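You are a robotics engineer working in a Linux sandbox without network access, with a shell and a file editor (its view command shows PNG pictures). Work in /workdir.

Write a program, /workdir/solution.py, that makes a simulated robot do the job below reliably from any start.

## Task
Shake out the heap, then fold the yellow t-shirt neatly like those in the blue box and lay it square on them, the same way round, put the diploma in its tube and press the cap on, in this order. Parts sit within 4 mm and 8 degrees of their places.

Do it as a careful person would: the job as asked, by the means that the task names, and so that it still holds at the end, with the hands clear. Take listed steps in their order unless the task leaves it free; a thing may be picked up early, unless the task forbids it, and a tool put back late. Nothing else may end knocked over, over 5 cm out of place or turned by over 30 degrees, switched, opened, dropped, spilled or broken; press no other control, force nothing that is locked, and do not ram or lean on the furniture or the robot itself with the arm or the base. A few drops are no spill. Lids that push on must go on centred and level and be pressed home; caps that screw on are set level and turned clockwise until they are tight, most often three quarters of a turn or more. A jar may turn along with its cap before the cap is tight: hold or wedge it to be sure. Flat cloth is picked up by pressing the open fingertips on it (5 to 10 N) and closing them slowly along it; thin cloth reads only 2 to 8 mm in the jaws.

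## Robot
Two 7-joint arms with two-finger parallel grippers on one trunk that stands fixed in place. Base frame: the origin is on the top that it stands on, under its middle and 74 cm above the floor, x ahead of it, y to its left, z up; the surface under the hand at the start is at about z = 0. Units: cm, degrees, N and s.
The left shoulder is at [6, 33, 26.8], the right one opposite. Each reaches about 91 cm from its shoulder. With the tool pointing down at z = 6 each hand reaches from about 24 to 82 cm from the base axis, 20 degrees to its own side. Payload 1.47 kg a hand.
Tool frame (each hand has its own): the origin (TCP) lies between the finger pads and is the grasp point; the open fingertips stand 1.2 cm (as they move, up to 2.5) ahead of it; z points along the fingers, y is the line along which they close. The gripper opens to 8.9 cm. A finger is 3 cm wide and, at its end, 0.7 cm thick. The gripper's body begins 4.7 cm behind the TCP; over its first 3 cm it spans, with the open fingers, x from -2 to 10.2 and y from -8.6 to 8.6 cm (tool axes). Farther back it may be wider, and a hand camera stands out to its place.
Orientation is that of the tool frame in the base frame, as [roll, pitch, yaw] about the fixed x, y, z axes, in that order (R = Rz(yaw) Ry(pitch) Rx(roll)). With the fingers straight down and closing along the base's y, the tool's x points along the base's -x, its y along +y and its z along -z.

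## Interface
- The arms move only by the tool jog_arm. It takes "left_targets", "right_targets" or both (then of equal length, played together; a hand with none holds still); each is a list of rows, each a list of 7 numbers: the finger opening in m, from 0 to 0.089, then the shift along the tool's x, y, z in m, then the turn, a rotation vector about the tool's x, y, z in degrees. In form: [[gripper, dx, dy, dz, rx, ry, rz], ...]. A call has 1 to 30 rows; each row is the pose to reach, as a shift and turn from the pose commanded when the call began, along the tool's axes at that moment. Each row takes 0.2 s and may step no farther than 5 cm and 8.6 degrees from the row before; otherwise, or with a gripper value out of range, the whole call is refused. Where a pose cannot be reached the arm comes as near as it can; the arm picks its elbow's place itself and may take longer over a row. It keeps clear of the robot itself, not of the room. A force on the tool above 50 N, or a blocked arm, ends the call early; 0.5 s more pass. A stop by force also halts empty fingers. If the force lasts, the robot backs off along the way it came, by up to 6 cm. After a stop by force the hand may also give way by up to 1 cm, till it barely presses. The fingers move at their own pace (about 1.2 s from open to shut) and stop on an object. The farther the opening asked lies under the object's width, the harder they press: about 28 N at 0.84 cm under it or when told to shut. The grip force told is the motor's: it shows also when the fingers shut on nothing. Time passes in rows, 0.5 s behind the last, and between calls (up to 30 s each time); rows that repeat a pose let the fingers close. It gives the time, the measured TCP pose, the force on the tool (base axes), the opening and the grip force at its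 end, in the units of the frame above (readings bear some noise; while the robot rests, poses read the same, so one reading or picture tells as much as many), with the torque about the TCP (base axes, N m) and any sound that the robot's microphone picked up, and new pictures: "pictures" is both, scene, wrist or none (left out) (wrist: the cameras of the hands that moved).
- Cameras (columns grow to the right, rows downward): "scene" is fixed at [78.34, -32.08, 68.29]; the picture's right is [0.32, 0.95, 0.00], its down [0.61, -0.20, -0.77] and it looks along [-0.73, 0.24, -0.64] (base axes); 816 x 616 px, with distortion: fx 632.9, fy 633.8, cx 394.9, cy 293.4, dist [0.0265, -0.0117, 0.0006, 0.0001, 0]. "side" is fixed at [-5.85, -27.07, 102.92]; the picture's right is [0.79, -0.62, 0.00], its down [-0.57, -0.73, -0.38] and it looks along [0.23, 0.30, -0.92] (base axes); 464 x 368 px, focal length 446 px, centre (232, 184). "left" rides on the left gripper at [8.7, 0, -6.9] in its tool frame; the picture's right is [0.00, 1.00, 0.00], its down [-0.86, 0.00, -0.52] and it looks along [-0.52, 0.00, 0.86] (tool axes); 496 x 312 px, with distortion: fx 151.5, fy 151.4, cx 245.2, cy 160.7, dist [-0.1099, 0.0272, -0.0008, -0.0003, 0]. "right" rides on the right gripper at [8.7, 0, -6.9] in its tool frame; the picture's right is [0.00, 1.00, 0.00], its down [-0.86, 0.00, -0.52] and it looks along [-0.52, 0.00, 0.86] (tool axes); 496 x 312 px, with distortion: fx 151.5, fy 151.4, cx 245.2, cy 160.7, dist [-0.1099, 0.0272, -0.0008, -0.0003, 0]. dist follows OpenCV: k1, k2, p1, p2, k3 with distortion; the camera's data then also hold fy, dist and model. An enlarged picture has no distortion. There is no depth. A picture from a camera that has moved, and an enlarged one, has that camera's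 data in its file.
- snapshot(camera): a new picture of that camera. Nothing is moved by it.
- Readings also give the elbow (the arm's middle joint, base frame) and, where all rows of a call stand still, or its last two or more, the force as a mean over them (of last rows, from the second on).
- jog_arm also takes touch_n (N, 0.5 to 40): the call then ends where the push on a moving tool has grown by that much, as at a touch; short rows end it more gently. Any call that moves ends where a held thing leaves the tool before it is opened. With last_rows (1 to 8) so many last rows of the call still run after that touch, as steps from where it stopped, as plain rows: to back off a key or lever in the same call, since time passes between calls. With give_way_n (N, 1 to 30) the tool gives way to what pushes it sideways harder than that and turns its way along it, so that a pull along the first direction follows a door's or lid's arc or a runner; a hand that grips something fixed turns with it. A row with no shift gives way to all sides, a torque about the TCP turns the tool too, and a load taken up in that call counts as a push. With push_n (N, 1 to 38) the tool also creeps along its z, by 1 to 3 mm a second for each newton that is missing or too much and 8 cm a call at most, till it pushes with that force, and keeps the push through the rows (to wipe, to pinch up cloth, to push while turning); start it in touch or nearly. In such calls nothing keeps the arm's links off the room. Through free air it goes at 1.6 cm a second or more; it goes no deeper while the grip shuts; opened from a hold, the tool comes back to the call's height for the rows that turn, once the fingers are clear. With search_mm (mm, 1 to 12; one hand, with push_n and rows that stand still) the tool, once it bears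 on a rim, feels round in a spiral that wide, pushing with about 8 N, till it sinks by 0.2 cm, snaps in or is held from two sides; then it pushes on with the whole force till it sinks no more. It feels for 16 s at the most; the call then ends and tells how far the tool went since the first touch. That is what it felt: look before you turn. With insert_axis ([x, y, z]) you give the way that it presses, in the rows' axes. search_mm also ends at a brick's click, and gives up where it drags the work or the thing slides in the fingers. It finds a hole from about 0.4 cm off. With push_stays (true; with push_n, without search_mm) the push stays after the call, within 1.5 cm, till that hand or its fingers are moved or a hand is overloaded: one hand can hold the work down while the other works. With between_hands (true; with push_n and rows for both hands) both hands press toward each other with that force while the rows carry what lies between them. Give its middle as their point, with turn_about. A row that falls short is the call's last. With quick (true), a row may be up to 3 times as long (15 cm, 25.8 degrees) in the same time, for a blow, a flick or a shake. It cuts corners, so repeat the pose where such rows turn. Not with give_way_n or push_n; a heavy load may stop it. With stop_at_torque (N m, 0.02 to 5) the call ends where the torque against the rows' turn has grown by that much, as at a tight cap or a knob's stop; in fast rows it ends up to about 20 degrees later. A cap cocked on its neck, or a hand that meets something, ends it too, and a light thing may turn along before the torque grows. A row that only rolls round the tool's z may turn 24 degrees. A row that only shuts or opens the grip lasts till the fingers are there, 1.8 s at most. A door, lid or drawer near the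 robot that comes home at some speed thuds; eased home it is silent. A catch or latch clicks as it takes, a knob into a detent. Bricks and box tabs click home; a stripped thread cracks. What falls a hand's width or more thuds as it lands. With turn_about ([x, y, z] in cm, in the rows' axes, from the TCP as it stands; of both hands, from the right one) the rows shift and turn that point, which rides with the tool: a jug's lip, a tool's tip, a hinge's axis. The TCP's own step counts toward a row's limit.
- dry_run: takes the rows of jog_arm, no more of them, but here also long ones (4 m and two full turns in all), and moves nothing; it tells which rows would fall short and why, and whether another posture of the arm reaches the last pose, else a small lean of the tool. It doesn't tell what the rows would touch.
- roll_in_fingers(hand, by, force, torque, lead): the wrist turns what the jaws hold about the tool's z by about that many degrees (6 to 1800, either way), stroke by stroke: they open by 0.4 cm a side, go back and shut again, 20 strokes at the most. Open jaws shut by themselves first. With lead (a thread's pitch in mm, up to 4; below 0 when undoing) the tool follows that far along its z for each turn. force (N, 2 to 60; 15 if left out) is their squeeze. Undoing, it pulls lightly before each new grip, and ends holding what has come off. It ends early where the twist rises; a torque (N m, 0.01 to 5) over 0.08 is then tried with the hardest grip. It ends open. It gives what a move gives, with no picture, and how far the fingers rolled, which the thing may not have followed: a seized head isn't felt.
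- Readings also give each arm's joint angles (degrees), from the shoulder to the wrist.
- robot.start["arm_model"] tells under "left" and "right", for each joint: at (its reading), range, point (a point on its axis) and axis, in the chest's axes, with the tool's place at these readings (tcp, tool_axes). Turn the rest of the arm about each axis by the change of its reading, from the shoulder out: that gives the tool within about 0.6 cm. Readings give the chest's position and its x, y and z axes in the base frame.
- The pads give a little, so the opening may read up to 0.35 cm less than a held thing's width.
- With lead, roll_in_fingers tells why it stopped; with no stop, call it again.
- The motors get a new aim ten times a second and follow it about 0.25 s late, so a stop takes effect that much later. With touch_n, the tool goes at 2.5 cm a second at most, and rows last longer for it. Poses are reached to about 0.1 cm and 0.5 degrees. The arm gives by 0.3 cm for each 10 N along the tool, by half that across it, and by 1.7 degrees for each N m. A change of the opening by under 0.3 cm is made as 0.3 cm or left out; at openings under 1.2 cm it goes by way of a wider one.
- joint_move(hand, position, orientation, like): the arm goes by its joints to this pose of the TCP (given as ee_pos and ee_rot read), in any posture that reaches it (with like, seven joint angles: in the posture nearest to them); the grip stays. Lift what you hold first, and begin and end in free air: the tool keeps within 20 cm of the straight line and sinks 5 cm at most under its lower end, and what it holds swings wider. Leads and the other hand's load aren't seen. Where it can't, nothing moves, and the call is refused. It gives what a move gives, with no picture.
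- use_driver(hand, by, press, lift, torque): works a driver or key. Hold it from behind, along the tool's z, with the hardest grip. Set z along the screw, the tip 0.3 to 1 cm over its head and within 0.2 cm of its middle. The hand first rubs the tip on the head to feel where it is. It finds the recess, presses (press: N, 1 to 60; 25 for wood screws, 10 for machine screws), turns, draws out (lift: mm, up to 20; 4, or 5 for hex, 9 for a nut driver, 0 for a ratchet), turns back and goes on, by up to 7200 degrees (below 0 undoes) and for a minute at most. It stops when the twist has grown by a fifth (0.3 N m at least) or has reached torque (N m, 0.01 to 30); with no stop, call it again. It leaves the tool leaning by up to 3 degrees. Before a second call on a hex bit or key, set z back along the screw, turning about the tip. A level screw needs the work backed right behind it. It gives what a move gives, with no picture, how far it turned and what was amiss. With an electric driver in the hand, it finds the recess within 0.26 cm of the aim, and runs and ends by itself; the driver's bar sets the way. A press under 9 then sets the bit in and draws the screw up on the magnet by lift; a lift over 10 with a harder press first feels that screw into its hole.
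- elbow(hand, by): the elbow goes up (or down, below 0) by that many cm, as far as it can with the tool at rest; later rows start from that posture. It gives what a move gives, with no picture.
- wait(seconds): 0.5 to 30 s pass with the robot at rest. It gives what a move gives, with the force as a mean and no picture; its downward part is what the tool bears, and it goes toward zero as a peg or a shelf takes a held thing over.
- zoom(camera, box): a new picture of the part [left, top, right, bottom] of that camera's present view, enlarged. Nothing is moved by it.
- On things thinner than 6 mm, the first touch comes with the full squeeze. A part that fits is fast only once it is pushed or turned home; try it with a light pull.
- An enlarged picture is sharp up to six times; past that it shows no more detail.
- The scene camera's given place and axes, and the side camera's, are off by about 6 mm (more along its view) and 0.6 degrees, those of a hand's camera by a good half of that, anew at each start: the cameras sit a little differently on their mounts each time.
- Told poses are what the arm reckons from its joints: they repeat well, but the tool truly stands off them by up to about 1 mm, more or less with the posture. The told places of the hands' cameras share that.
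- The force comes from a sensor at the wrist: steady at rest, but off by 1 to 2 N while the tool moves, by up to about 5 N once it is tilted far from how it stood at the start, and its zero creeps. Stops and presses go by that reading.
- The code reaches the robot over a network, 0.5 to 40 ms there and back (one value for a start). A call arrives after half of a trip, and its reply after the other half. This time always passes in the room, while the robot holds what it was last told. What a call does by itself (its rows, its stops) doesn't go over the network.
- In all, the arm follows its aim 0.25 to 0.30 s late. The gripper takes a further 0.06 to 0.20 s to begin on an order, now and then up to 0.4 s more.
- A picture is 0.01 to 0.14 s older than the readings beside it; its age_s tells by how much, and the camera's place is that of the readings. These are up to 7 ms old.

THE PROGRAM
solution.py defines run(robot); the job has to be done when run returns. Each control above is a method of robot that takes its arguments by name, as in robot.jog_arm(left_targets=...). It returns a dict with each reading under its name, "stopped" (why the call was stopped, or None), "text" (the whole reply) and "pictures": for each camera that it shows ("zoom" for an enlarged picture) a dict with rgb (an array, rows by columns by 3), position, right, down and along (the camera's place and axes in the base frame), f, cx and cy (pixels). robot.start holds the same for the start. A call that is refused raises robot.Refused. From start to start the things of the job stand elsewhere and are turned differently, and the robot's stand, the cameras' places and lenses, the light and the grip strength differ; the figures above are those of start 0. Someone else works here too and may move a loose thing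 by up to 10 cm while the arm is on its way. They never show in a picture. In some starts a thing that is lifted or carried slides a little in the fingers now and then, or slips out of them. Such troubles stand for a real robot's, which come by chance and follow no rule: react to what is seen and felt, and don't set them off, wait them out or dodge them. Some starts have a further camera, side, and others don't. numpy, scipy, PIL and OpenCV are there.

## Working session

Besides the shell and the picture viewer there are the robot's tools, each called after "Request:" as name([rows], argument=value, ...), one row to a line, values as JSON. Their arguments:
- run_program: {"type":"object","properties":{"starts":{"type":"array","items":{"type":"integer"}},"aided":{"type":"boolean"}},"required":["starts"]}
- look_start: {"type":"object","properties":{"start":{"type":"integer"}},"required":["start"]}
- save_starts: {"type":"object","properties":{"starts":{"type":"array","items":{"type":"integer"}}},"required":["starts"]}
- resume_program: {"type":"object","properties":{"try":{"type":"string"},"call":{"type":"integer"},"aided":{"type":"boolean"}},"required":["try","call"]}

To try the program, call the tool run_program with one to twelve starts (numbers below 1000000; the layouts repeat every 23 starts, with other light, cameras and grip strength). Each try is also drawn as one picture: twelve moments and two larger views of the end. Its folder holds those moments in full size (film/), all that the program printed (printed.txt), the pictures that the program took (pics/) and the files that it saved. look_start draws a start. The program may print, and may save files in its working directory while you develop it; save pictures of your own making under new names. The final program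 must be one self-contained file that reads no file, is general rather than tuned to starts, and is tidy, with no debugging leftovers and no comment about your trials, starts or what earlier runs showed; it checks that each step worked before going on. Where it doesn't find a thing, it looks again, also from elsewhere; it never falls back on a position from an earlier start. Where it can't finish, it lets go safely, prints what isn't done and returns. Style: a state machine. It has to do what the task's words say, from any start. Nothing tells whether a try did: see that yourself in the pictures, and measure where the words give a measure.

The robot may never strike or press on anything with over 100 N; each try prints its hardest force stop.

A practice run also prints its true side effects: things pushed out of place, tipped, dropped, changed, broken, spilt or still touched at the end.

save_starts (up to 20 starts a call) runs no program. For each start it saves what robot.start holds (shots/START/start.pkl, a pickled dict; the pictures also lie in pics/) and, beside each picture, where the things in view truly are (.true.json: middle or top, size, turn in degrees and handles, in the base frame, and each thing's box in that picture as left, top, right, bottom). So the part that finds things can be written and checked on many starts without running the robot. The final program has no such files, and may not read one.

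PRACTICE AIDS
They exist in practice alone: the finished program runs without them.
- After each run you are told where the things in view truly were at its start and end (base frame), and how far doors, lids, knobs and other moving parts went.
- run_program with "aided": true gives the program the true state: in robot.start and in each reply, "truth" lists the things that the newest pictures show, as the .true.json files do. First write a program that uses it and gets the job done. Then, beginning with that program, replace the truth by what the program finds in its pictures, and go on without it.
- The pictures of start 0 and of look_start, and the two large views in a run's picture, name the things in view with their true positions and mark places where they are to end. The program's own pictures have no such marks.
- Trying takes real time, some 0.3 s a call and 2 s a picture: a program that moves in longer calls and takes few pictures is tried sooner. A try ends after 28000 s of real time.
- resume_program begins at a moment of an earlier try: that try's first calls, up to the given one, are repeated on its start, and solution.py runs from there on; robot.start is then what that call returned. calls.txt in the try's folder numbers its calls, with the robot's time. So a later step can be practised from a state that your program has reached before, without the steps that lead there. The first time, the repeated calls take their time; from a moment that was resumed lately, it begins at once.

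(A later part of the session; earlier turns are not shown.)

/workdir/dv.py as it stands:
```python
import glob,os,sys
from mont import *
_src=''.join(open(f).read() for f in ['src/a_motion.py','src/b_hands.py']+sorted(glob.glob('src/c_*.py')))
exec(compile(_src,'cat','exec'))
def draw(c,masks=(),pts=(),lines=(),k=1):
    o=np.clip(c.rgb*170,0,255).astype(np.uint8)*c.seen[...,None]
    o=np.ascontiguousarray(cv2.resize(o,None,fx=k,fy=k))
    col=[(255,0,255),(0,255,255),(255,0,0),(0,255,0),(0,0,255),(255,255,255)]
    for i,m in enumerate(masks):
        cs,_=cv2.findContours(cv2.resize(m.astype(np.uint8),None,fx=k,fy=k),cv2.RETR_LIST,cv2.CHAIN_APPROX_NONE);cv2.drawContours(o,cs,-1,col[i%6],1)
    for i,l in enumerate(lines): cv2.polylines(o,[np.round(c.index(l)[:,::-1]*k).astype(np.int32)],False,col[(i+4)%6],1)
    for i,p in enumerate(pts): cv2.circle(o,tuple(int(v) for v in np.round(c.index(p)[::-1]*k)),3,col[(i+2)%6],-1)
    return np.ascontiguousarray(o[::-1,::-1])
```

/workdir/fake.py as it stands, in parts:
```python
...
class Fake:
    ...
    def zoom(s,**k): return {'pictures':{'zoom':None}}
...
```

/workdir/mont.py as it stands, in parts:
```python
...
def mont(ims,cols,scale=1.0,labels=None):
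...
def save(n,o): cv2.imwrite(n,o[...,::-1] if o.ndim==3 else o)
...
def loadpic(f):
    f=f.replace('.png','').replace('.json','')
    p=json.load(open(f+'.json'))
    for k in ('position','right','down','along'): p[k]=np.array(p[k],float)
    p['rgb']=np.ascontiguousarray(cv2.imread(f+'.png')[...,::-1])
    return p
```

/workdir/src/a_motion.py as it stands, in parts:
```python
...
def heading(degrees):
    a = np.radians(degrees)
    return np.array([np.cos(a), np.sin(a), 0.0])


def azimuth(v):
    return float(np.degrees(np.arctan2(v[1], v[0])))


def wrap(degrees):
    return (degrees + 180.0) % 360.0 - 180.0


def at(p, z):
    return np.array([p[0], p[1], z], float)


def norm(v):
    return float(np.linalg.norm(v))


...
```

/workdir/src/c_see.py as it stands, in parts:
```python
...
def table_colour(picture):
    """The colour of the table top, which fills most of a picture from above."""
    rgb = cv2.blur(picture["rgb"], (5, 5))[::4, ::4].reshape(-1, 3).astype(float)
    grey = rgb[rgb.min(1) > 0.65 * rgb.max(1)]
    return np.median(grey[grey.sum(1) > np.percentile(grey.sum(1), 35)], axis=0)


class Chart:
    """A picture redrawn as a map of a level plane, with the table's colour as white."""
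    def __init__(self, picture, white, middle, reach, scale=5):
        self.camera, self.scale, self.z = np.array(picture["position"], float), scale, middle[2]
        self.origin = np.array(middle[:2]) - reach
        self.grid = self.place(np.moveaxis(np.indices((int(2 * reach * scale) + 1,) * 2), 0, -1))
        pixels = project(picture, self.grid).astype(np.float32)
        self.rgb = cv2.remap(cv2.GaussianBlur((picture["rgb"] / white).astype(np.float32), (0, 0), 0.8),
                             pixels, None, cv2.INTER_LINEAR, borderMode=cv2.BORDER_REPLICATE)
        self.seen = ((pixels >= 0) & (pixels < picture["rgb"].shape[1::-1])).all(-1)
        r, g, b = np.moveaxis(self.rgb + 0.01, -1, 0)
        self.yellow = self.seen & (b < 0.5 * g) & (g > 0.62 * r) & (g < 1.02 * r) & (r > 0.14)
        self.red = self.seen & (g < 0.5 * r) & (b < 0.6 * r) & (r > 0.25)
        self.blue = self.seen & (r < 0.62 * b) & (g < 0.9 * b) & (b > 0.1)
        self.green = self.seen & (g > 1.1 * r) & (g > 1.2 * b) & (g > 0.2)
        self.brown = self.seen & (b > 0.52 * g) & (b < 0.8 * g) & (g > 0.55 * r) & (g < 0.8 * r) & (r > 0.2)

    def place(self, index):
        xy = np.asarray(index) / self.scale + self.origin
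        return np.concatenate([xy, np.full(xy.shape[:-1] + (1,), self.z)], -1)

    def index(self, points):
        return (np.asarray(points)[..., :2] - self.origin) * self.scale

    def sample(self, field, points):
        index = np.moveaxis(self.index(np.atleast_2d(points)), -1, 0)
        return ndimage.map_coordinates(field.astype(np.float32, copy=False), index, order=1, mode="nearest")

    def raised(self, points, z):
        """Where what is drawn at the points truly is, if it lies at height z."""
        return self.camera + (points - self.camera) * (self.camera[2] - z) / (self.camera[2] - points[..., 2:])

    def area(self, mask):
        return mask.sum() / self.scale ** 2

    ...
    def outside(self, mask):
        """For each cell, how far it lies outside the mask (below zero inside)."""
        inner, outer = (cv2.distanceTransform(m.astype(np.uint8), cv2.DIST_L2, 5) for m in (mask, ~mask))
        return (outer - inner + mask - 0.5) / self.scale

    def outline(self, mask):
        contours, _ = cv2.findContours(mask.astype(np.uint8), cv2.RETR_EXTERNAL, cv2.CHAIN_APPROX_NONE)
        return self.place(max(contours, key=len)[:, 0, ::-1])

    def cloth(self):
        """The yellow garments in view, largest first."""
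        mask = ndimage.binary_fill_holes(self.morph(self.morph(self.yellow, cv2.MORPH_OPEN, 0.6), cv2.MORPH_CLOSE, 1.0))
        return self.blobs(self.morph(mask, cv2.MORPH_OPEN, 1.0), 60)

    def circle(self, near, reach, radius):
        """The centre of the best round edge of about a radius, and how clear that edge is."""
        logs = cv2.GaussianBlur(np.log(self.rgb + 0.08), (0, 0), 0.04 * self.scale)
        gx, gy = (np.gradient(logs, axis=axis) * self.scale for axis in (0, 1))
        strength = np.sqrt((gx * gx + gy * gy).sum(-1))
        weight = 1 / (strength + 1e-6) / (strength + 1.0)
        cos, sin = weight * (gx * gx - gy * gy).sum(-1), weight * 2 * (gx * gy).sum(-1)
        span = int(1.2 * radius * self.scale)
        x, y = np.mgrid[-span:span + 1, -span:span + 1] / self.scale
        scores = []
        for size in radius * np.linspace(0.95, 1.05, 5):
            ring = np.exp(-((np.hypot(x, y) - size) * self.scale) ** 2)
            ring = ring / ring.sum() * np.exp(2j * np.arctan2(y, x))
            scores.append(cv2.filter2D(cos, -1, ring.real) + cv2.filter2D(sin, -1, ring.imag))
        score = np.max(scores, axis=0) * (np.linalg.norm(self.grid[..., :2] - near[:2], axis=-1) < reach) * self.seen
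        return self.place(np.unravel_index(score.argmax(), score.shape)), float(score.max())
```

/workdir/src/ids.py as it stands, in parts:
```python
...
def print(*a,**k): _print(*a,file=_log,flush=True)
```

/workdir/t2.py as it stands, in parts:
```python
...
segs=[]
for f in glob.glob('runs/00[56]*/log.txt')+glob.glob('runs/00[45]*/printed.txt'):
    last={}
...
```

View /workdir/v/a.png

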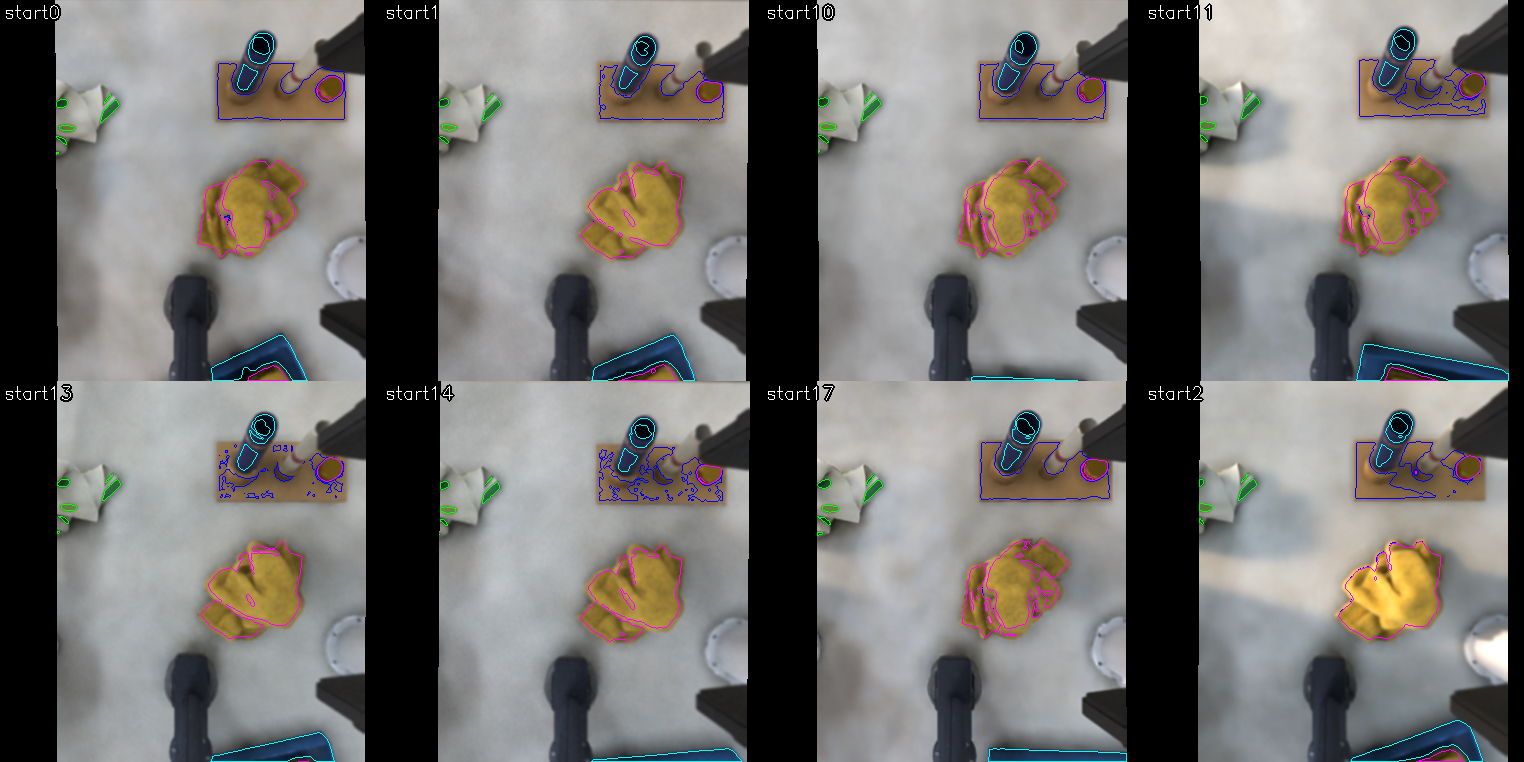

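```bash
cd /workdir && python - <<'E'
from dv import *
o=np.full((500,1000,3),255,np.uint8)
ims=[]
for d in sorted(glob.glob('runs/010_*'))+['runs/008_start0','runs/008_start1','runs/008_start2']:
    Z=sorted(glob.glob(d+'/pics/*zoom.png'))
    p=loadpic(Z[0]);w=table_colour(p)
    c=Chart(p,w,(21,0,0),38,5);X,Y=c.grid[...,0],c.grid[...,1]
    A=c.rgb[np.hypot(X-18,Y+(12.5 if '010' in d else -2))<6.5];B=c.rgb[(X>36)&(X<46)&(Y>-23)&(Y<-6)&((X<38)|(Y>-7))]
    for m,col in((A,(255,160,0)),(B,(0,0,255)))[:2 if '010' in d else 1]:
        for r,g,b in m[::3]:
            o[int(np.clip((1.05-g/r)*900,0,499)),int(np.clip(b/g*500,0,499))]=col
            o[int(np.clip((1.6-g)*300,0,499)),500+int(np.clip(b/g*500,0,499))]=col
    if d[-2:] in('t2','t3') and '010' in d:
        for i in(3,4): ims.append(draw(Chart(loadpic(Z[i]),w,(41,-9.9,16.3),3.5,35)))
for x in range(0,1000,50): o[::4,x]=0
for v in(.6,.7,.8,.9,1): o[int((1.05-v)*900),:500:4]=0
save('v/a.png',mont([o,mont(ims,2)],2)[:,:1500])
E
```

```text
(no output)
```

View /workdir/v/a.png

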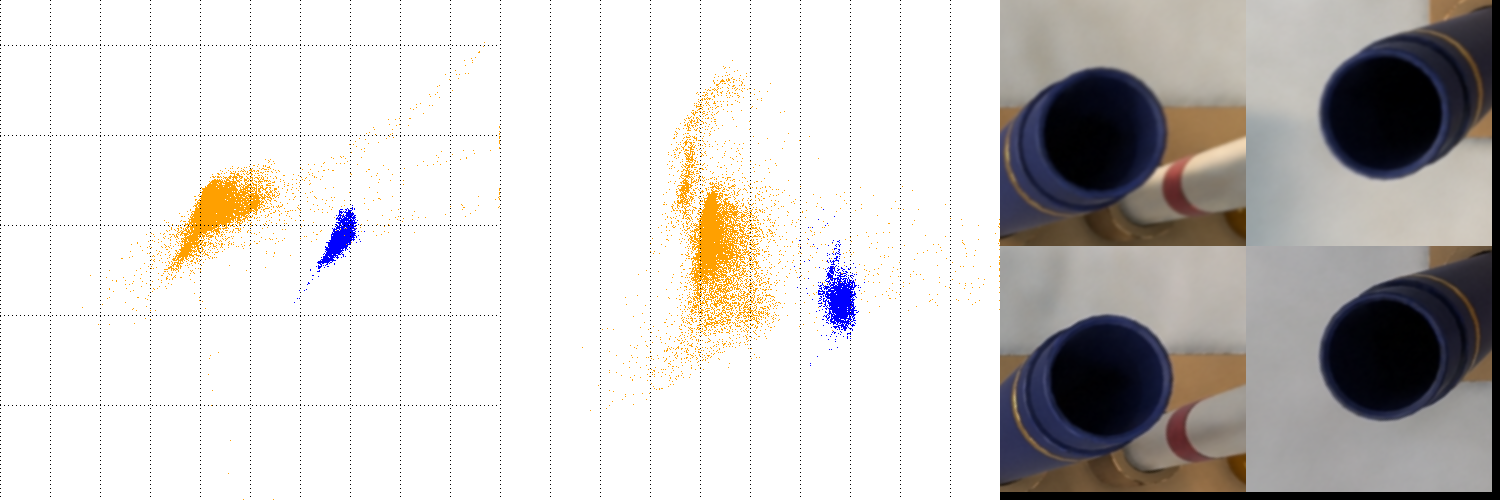

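```bash
cd /workdir && python - <<'E'
s=open('src/c_see.py').read()
a=s.index("        self.yellow =");b=s.index("    def place(")
s=s[:a]+'''        warm = self.seen & (g > 0.66 * r) & (r > 0.14)
        self.yellow = warm & (g < r) & (b / g < 0.9 * g / r - 0.14)
        self.brown = warm & (g < 0.85 * r) & (b < 0.76 * g) & ~self.yellow
        self.red = self.seen & (g < 0.62 * r) & (b > 0.6 * g) & (b < 0.75 * r) & (r > 0.25)
        self.blue = self.seen & (r < 0.7 * b) & (g < 0.9 * b) & (b > 0.1)
        self.green = self.seen & (g > 1.08 * r) & (g > 1.18 * b) & (g > 0.2)

'''+s[b:]
a=s.index("    def circle(")
s=s[:a]+'''    def rims(self, radius):
        """Centres of round edges of about a radius, clearest first; the side away from the camera counts most."""
        logs = cv2.GaussianBlur(np.log(self.rgb + 0.25), (0, 0), 0.04 * self.scale)
        gx, gy = (np.gradient(logs, axis=axis) for axis in (0, 1))
        strength = np.sqrt((gx * gx + gy * gy).sum(-1))
        weight = self.seen / (strength + 1e-6) / (strength + 0.08)
        cos, sin = weight * (gx * gx - gy * gy).sum(-1), weight * 2 * (gx * gy).sum(-1)
        span = int(1.3 * radius * self.scale)
        x, y = np.mgrid[-span:span + 1, -span:span + 1] / self.scale
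        bearing = np.arctan2(y, x)
        far = 0.3 + (np.cos(bearing - np.radians(azimuth(self.grid.mean((0, 1)) - self.camera))) > -0.1)
        scores = []
        for size in radius * np.array([0.96, 1, 1.04]):
            ring = far * np.exp(-((np.hypot(x, y) - size) * self.scale) ** 2)
            ring = ring / ring.sum() * np.exp(2j * bearing)
            scores.append(cv2.filter2D(cos, -1, ring.real) + cv2.filter2D(sin, -1, ring.imag))
        score = np.max(scores, axis=0)
        peaks = np.argwhere((score > 0.28) & (score == ndimage.maximum_filter(score, span)))
        return self.place(peaks[np.argsort(-score[tuple(peaks.T)])])

    def near(self, point, radius):
        return np.hypot(*np.moveaxis(self.grid[..., :2] - point[:2], -1, 0)) < radius


# ---------------------------------------------------------------- the round things

@dataclass(frozen=True)
class Round:
    name: str
    top: float
    rim: float
    width: float


TUBE = Round("tube", 16.3, 1.87, 4.2)
DIPLOMA = Round("diploma", 15.4, 1.27, 2.7)
CAP = Round("cap", 2.5, 2.15, 4.4)


def find_round(chart, thing):
    """The centre of the thing's top in a chart of that height, or None."""
    for centre in chart.rims(thing.rim)[:12]:
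        inside = chart.near(centre, 0.7 * thing.rim)
        colour = np.median(chart.rgb[inside], axis=0)
        if thing is TUBE:
            fits = colour[0] < 0.45 and 1.5 < chart.area(chart.blue & chart.near(centre, 7)) < 40
        elif thing is DIPLOMA:
            band = chart.near(chart.raised(at(centre, thing.top / 2), chart.z), 2.2)
            fits = 0.7 * colour.max() < colour.min() and colour.mean() > 0.2 and chart.area(chart.red & band) > 0.1
        else:
            fits = chart.yellow[inside].mean() > 0.8 and chart.area(chart.yellow & chart.near(centre, 4)) < 27
        if fits:
            return centre
    return None
'''
open('src/c_see.py','w').write(s)
E
cat > src/c_shirt.py <<'E'


# ---------------------------------------------------------------- the shirt

# Half the outline of the shirt lying flat, from the middle of the hem to the nape: (across, up) in cm.
HALF_OUTLINE = np.array([(0, 0), (15.3, 0), (15.6, 23.5), (20, 27.5), (14.2, 36.3), (4.8, 39.6), (3, 38.3), (0, 37.9)])
HEM, ARMPIT, CUFF, SHOULDER, COLLAR = HALF_OUTLINE[1:6]


@dataclass
class Frame:
    """A place on the table with a direction: up points from a shirt's hem to its collar."""
    origin: np.ndarray
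    angle: float

    @property
    def up(self):
        return heading(self.angle)

    @property
    def across(self):
        return heading(self.angle - 90)

    def __call__(self, across, up, z=0.0):
        return at(self.origin, z) + np.multiply.outer(across, self.across) + np.multiply.outer(up, self.up)

    def local(self, points):
        return (points - self.origin) @ self.across, (points - self.origin) @ self.up


def outline_samples():
    """Points all round the flat shirt's outline, with the outward direction at each."""
    points, normals = [], []
    for a, b in itertools.pairwise(HALF_OUTLINE):
        count = int(norm(b - a) / 1.6) + 1
        points += [a + (b - a) * (i + 0.5) / count for i in range(count)]
        normals += [np.array([b[1] - a[1], a[0] - b[0]]) / norm(b - a)] * count
    return tuple(np.r_[v, np.array(v) * [-1, 1]] for v in (points, normals))


OUTLINE, OUTWARD = outline_samples()
SLEEVES = np.abs(OUTLINE[:, 0]) > ARMPIT[0]
WHOLE = np.where(SLEEVES, 0.25, 1.0)
TOP_END = WHOLE * (OUTLINE[:, 1] > CUFF[1])
HEM_END = WHOLE * (OUTLINE[:, 1] < 9)


def fit_shirt(chart, mask, weights, angles=range(0, 360, 6)):
    """Lays the weighted part of the flat outline on a silhouette: its frame and mean misfit (cm)."""
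    field = chart.outside(mask).astype(np.float32)
    used = weights > 0
    depth = np.repeat([0.0, -2.5], used.sum())
    probes = (np.tile(OUTLINE[used], (2, 1)) + depth[:, None] * np.tile(OUTWARD[used], (2, 1))) @ [1, 1j]
    weight = np.r_[weights[used], weights[used]] / weights.sum()

    def errors(origin, angle):
        spots = np.asarray(origin)[..., None] + probes * np.exp(1j * np.radians(angle - 90))
        found = chart.sample(field, np.stack([spots.real, spots.imag], -1))
        return np.where(depth < 0, np.maximum(0, found + 0.7), found)

    edge = chart.outline(mask)[::chart.scale, :2] @ [1, 1j]
    tries = []
    for angle, anchor in itertools.product(angles, OUTLINE[weights == 1][[0, -1]] @ [1, 1j]):
        origins = edge - anchor * np.exp(1j * np.radians(angle - 90))
        misfit = np.minimum(np.abs(errors(origins, angle)), 3) @ weight
        tries.append((misfit.min(), origins[misfit.argmin()], angle))
    fits = []
    for _, origin, angle in sorted(tries, key=lambda t: t[0])[:4]:
        x = least_squares(lambda x: errors(x[0] + 1j * x[1], x[2]) * np.sqrt(weight / weight.max()),
                          [origin.real, origin.imag, angle + 720], loss="cauchy", f_scale=0.7,
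                          x_scale=[1, 1, 3], diff_step=1e-3, max_nfev=20).x
        fits.append((Frame(at(x, 0), wrap(x[2])), float(np.minimum(np.abs(errors(x[0] + 1j * x[1], x[2])), 3) @ weight)))
    return min(fits, key=lambda fit: fit[1])


def edge_grip(chart, mask, near, depth):
    """The spot so deep inside the silhouette from its edge point nearest to a place, and the way in."""
    edge = chart.outline(mask)
    point = edge[np.linalg.norm(edge - near, axis=1).argmin()]
    inward = azimuth(chart.grid[mask & chart.near(point, 3.5)].mean(0) - point)
    return at(point + depth * heading(inward), 0), inward


def far_ends(chart, mask):
    """Pairs of pointed ends of a crumpled silhouette, the farthest apart first."""
    edge = chart.outline(mask)
    blunt = chart.sample(cv2.GaussianBlur(mask.astype(np.float32), (0, 0), 1.8 * chart.scale), edge)
    ends = np.flatnonzero(blunt == ndimage.minimum_filter1d(blunt, 4 * chart.scale, mode="wrap"))
    pairs = sorted(itertools.combinations(ends, 2), key=lambda p: 20 * blunt[list(p)].sum() - norm(edge[p[0]] - edge[p[1]]))
    return [(edge[a], edge[b]) for a, b in pairs]


def fit_box(chart, mask, angle=None):
    """A folded garment's middle and long direction (the one nearest to angle), width and length."""
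    edge = chart.outline(mask)
    step = (np.roll(edge, 4 * chart.scale, axis=0) - edge)[:, :2] @ [1, 1j]
    square = np.degrees(np.angle((step ** 4).sum())) / 4
    for _ in range(3):
        off = (np.degrees(np.angle(step)) - square + 45) % 90 - 45
        square += np.average(off, weights=np.exp(-(off / 12) ** 2))
    if angle is None:
        angle = max(square, square + 90, key=lambda a: np.ptp(edge @ heading(a)))
    frame = Frame(np.zeros(3), angle + (square - angle + 45) % 90 - 45)
    across, up = frame.local(chart.grid[mask])
    sides = np.percentile(across, [5, 95])
    ends = np.percentile(up, [0.3, 99.7])
    return Frame(frame(sides.mean(), ends.mean()), frame.angle), np.ptp(sides) / 0.9, np.ptp(ends) + 0.4
E
python - <<'E'
from dv import *
import time
ims=[];L=[]
for d in sorted(glob.glob('runs/010_*')):
    Z=[loadpic(f) for f in sorted(glob.glob(d+'/pics/*zoom.png'))];w=table_colour(Z[0]);out=[]
    for (a,b),P,t in(((3,4),(41,-9.9,16.3),TUBE),((5,6),(41,-18.4,15.4),DIPLOMA),((8,9),(41,-26.9,2.5),CAP)):
        R=[find_round(Chart(Z[i],w,P,5,24),t) for i in(a,b)]
        F=[find_round(Chart(Z[i],w,at((25,-4),t.top),26 if t.top>5 else 36,8),t) for i in(0,2)]
        out.append((None if R[0] is None or R[1] is None else np.round((R[0]+R[1])[:2]/2-P[:2],2).tolist(),*[None if f is None else round(norm(f-P),1) for f in F]))
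    c=Chart(Z[1],w,(-24,-15,4.6),24,6);m=c.cloth()[0];f,a,b=fit_box(c,m);st=c.grid[c.red&m].mean(0)
    print(d[9:],*out,np.round([*f.origin[:2],(f.angle)%180-90,a,b,*f.local(st)],1),[l[50:105] for l in open(d+'/log.txt') if 'folded' in l and '3.5]' in l][0].replace("'size': [18.9, 22.9, 2.1], ",''))
    c=Chart(Z[0],w,(18,-12,.5),17,5);m=c.cloth()[0];e=far_ends(c,m)[0]
    ims.append(draw(c,[m],[*e]+[edge_grip(c,m,p,2.2)[0] for p in e],k=1.7));L.append(d[9:])
for d in ['runs/008_start0','runs/008_start1','runs/008_start2']:
    p=loadpic(glob.glob(d+'/pics/*zoom.png')[0]);c=Chart(p,table_colour(p),(23,2,.5),29,5);m=c.cloth()[0]
    for W in (WHOLE,TOP_END):
        t=time.time();f,e=fit_shirt(c,m,W);ims.append(draw(c,[m],lines=[f(*HALF_OUTLINE.T),f(*(HALF_OUTLINE*[-1,1]).T)]));L.append(f'{e:.2f} {time.time()-t:.2f}s {c.area(m):.0f}')
save('v/a.png',mont(ims,6,1,L))
E
```

```text
start0 ([-0.02, 0.02], 0.3, 0.1) (None, 0.3, None) ([0.0, 0.06], 0.4, 0.5) [-23.5 -11.4  27.2  16.9  20.9  -0.2  -3. ] -23.7, -10.8, 3.5], 'yaw': 2
start1 ([0.0, -0.02], 0.5, 0.2) ([0.02, -0.04], None, None) ([0.02, -0.04], 1.4, 0.6) [-23.6 -13.   24.   16.7  20.7  -0.2  -3.1] -23.8, -12.5, 3.5], 'yaw': 2
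start10 ([-0.04, -0.15], 0.3, 0.3) (None, 0.4, None) ([-0.02, -0.08], 0.8, 0.3) [-28.3 -13.4  -1.1  17.1  21.   -0.2  -3.1] -28.1, -12.9, 3.5], 'yaw': -
start11 ([-0.04, -0.06], 0.5, 0.5) (None, None, None) ([0.0, -0.06], 0.2, 0.2) [-24.2 -18.1  -9.2  17.1  21.2  -0.2  -3.1] -23.9, -18.2, 3.5], 'yaw': -
start13 ([0.02, 0.0], 0.3, 0.5) (None, None, None) ([-0.1, 0.0], 0.5, 0.5) [-25.4 -15.6  14.4  16.8  20.8  -0.2  -3.1] -25.7, -15.4, 3.5], 'yaw': 1
start14 ([-0.12, -0.1], 0.8, 0.0) (None, None, None) ([-0.12, -0.06], 2.1, 0.6) [-27.1 -19.8   6.2  16.9  20.9  -0.2  -3.2] -26.8, -19.5, 3.5], 'yaw': 6
start17 ([-0.02, 0.04], 0.3, 0.1) ([0.04, 0.0], 0.5, None) ([0.0, 0.0], 0.6, 0.6) [-26.  -21.4  -0.1  17.   21.2  -0.2  -3.2] -26.3, -21.0, 3.5], 'yaw': -
start2 ([-0.04, 0.06], 0.8, 0.9) (None, None, None) ([-0.02, 0.12], 0.9, 0.7) [-24.6 -17.3  21.8  17.1  21.3  -0.3  -3.2] -24.1, -17.3, 3.5], 'yaw': 2
start21 ([0.04, 0.08], 0.5, 0.0) (None, 0.7, None) ([0.0, 0.02], 0.6, 0.5) [-25.  -19.4  13.5  17.2  21.4  -0.3  -3.2] -25.2, -19.0, 3.5], 'yaw': 1
start3 ([0.02, -0.02], 0.8, 0.6) (None, 0.8, None) ([0.02, 0.0], 1.2, 0.7) [-23.7 -18.1  -7.1  16.9  21.   -0.2  -3.1] -23.2, -17.9, 3.5], 'yaw': -
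start6 ([0.0, 0.0], 0.7, 0.3) ([0.02, 0.0], 0.9, None) ([0.0, 0.02], None, 0.6) [-26.6 -16.7  -7.7  16.7  20.6  -0.2  -3.1] -26.6, -16.5, 3.5], 'yaw': -
start8 ([0.04, -0.02], 0.8, 0.5) ([0.04, -0.02], None, None) ([0.04, -0.02], 0.5, 0.3) [-26.2 -19.2   1.2  17.2  21.3  -0.2  -3.2] -26.4, -19.3, 3.5], 'yaw': 0
```

View /workdir/v/a.png

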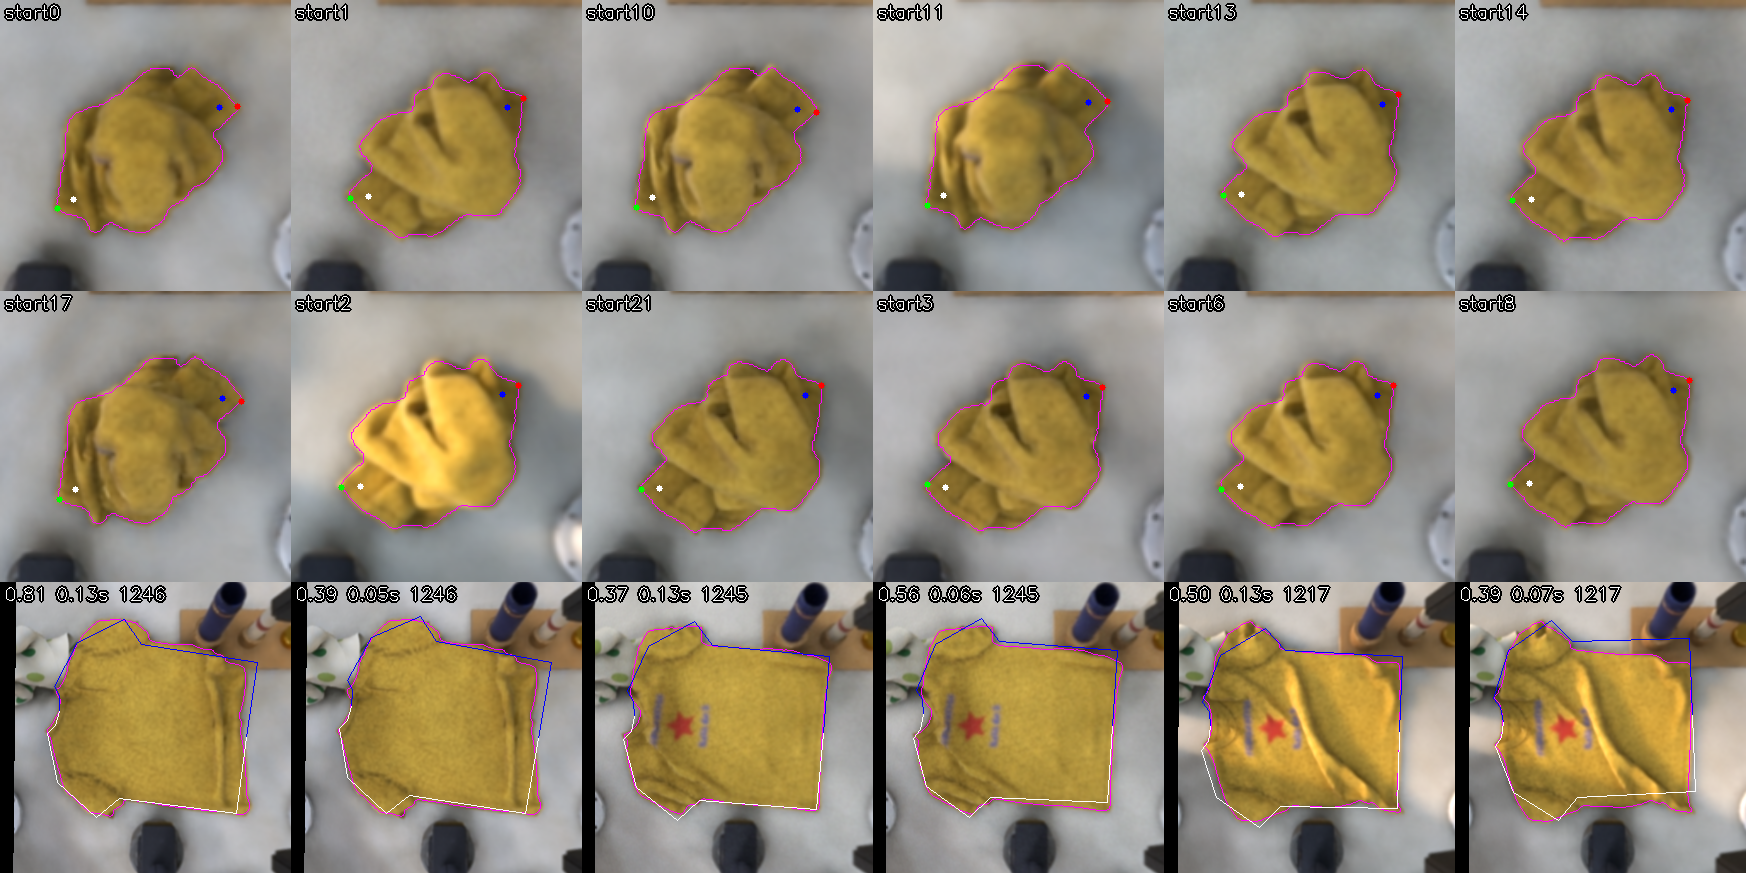

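```bash
cd /workdir && python - <<'E'
s=open('src/c_see.py').read()
a=s.index("            band = chart");b=s.index("        else:\n            fits = chart.yellow")
s=s[:a]+'''            rim = np.percentile(chart.rgb[chart.near(centre, 1.1 * thing.rim) & ~inside], 75, axis=0)
            fits = rim.min() > max(0.45, 0.75 * rim.max()) and 0.6 * colour.max() < colour.min() < 0.75 * rim.min()
'''+s[b:]
open('src/c_see.py','w').write(s)
E
python - <<'E'
from dv import *
for d in sorted(glob.glob('runs/010_*')):
    Z=[loadpic(f) for f in sorted(glob.glob(d+'/pics/*zoom.png'))];w=table_colour(Z[0]);out=[]
    for (a,b),P,t in(((5,6),(41,-18.4,15.4),DIPLOMA),):
        R=[find_round(Chart(Z[i],w,P,5,24),t) for i in(a,b)]
        C=[Chart(Z[i],w,at((25,-4),t.top),26,8) for i in(0,2)];F=[find_round(c,t) for c in C]
        out.append((None if R[0] is None or R[1] is None else np.round((R[0]+R[1])[:2]/2-P[:2],2).tolist(),*[None if f is None else round(norm(f-P),1) for f in F]))
        for c in C:
            r=c.rims(t.rim);i=np.linalg.norm(r-P,axis=1).argmin();ins=c.near(r[i],.7*t.rim)
            out.append((int(i),len(r),round(norm(r[i]-P),1),np.median(c.rgb[ins],0).astype(float).round(2).tolist(),np.percentile(c.rgb[c.near(r[i],1.4)&~ins],75,axis=0).astype(float).round(2).tolist()))
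    print(d[9:],*out)
E
```

```text
start0 ([0.0, 0.04], 0.3, 0.1) (6, 16, 0.3, [0.24, 0.23, 0.23], [0.76, 0.72, 0.67]) (0, 5, 0.1, [0.29, 0.26, 0.22], [1.03, 0.9, 0.77])
start1 ([0.02, -0.04], 0.5, None) (1, 16, 0.5, [0.43, 0.41, 0.36], [0.9, 0.88, 0.83]) (0, 5, 0.2, [0.22, 0.2, 0.18], [0.88, 0.75, 0.64])
start10 ([-0.02, -0.19], 0.4, 0.2) (8, 13, 0.4, [0.4, 0.38, 0.35], [0.82, 0.8, 0.76]) (0, 6, 0.2, [0.21, 0.2, 0.18], [0.94, 0.86, 0.79])
start11 ([-0.04, -0.12], 30.4, 0.5) (1, 13, 5.3, [0.51, 0.4, 0.11], [0.54, 0.42, 0.16]) (0, 8, 0.5, [0.16, 0.16, 0.14], [0.87, 0.78, 0.7])
start13 ([-0.04, -0.06], 30.2, 0.4) (8, 18, 0.4, [0.32, 0.32, 0.31], [0.6, 0.6, 0.55]) (0, 5, 0.4, [0.19, 0.18, 0.15], [0.74, 0.67, 0.58])
start14 ([-0.08, -0.12], 0.8, 0.1) (1, 16, 0.8, [0.4, 0.4, 0.37], [0.9, 0.89, 0.86]) (0, 8, 0.1, [0.17, 0.16, 0.13], [0.85, 0.78, 0.68])
start17 ([0.04, 0.0], 0.5, 0.1) (2, 16, 0.5, [0.41, 0.39, 0.35], [0.74, 0.73, 0.69]) (0, 6, 0.1, [0.19, 0.18, 0.16], [0.87, 0.79, 0.7])
start2 ([0.0, 0.02], 30.6, 0.8) (1, 17, 5.3, [0.56, 0.44, 0.12], [0.58, 0.46, 0.16]) (0, 8, 0.8, [0.18, 0.17, 0.13], [0.94, 0.86, 0.77])
start21 ([0.02, 0.06], 0.7, 0.2) (2, 16, 0.7, [0.37, 0.36, 0.33], [0.84, 0.82, 0.76]) (0, 8, 0.2, [0.19, 0.18, 0.15], [0.8, 0.74, 0.62])
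start3 ([0.04, -0.02], 0.8, 0.6) (11, 19, 0.8, [0.25, 0.25, 0.26], [0.55, 0.53, 0.5]) (0, 7, 0.6, [0.24, 0.23, 0.19], [0.98, 0.89, 0.8])
start6 ([0.02, 0.0], 0.9, 0.1) (0, 18, 0.9, [0.42, 0.4, 0.34], [0.97, 0.94, 0.9]) (0, 7, 0.1, [0.23, 0.23, 0.19], [0.93, 0.81, 0.71])
start8 ([0.04, -0.02], None, 0.6) (14, 15, 1.8, [0.86, 0.84, 0.78], [0.97, 0.96, 0.92]) (0, 6, 0.6, [0.24, 0.22, 0.19], [0.91, 0.8, 0.68])
```

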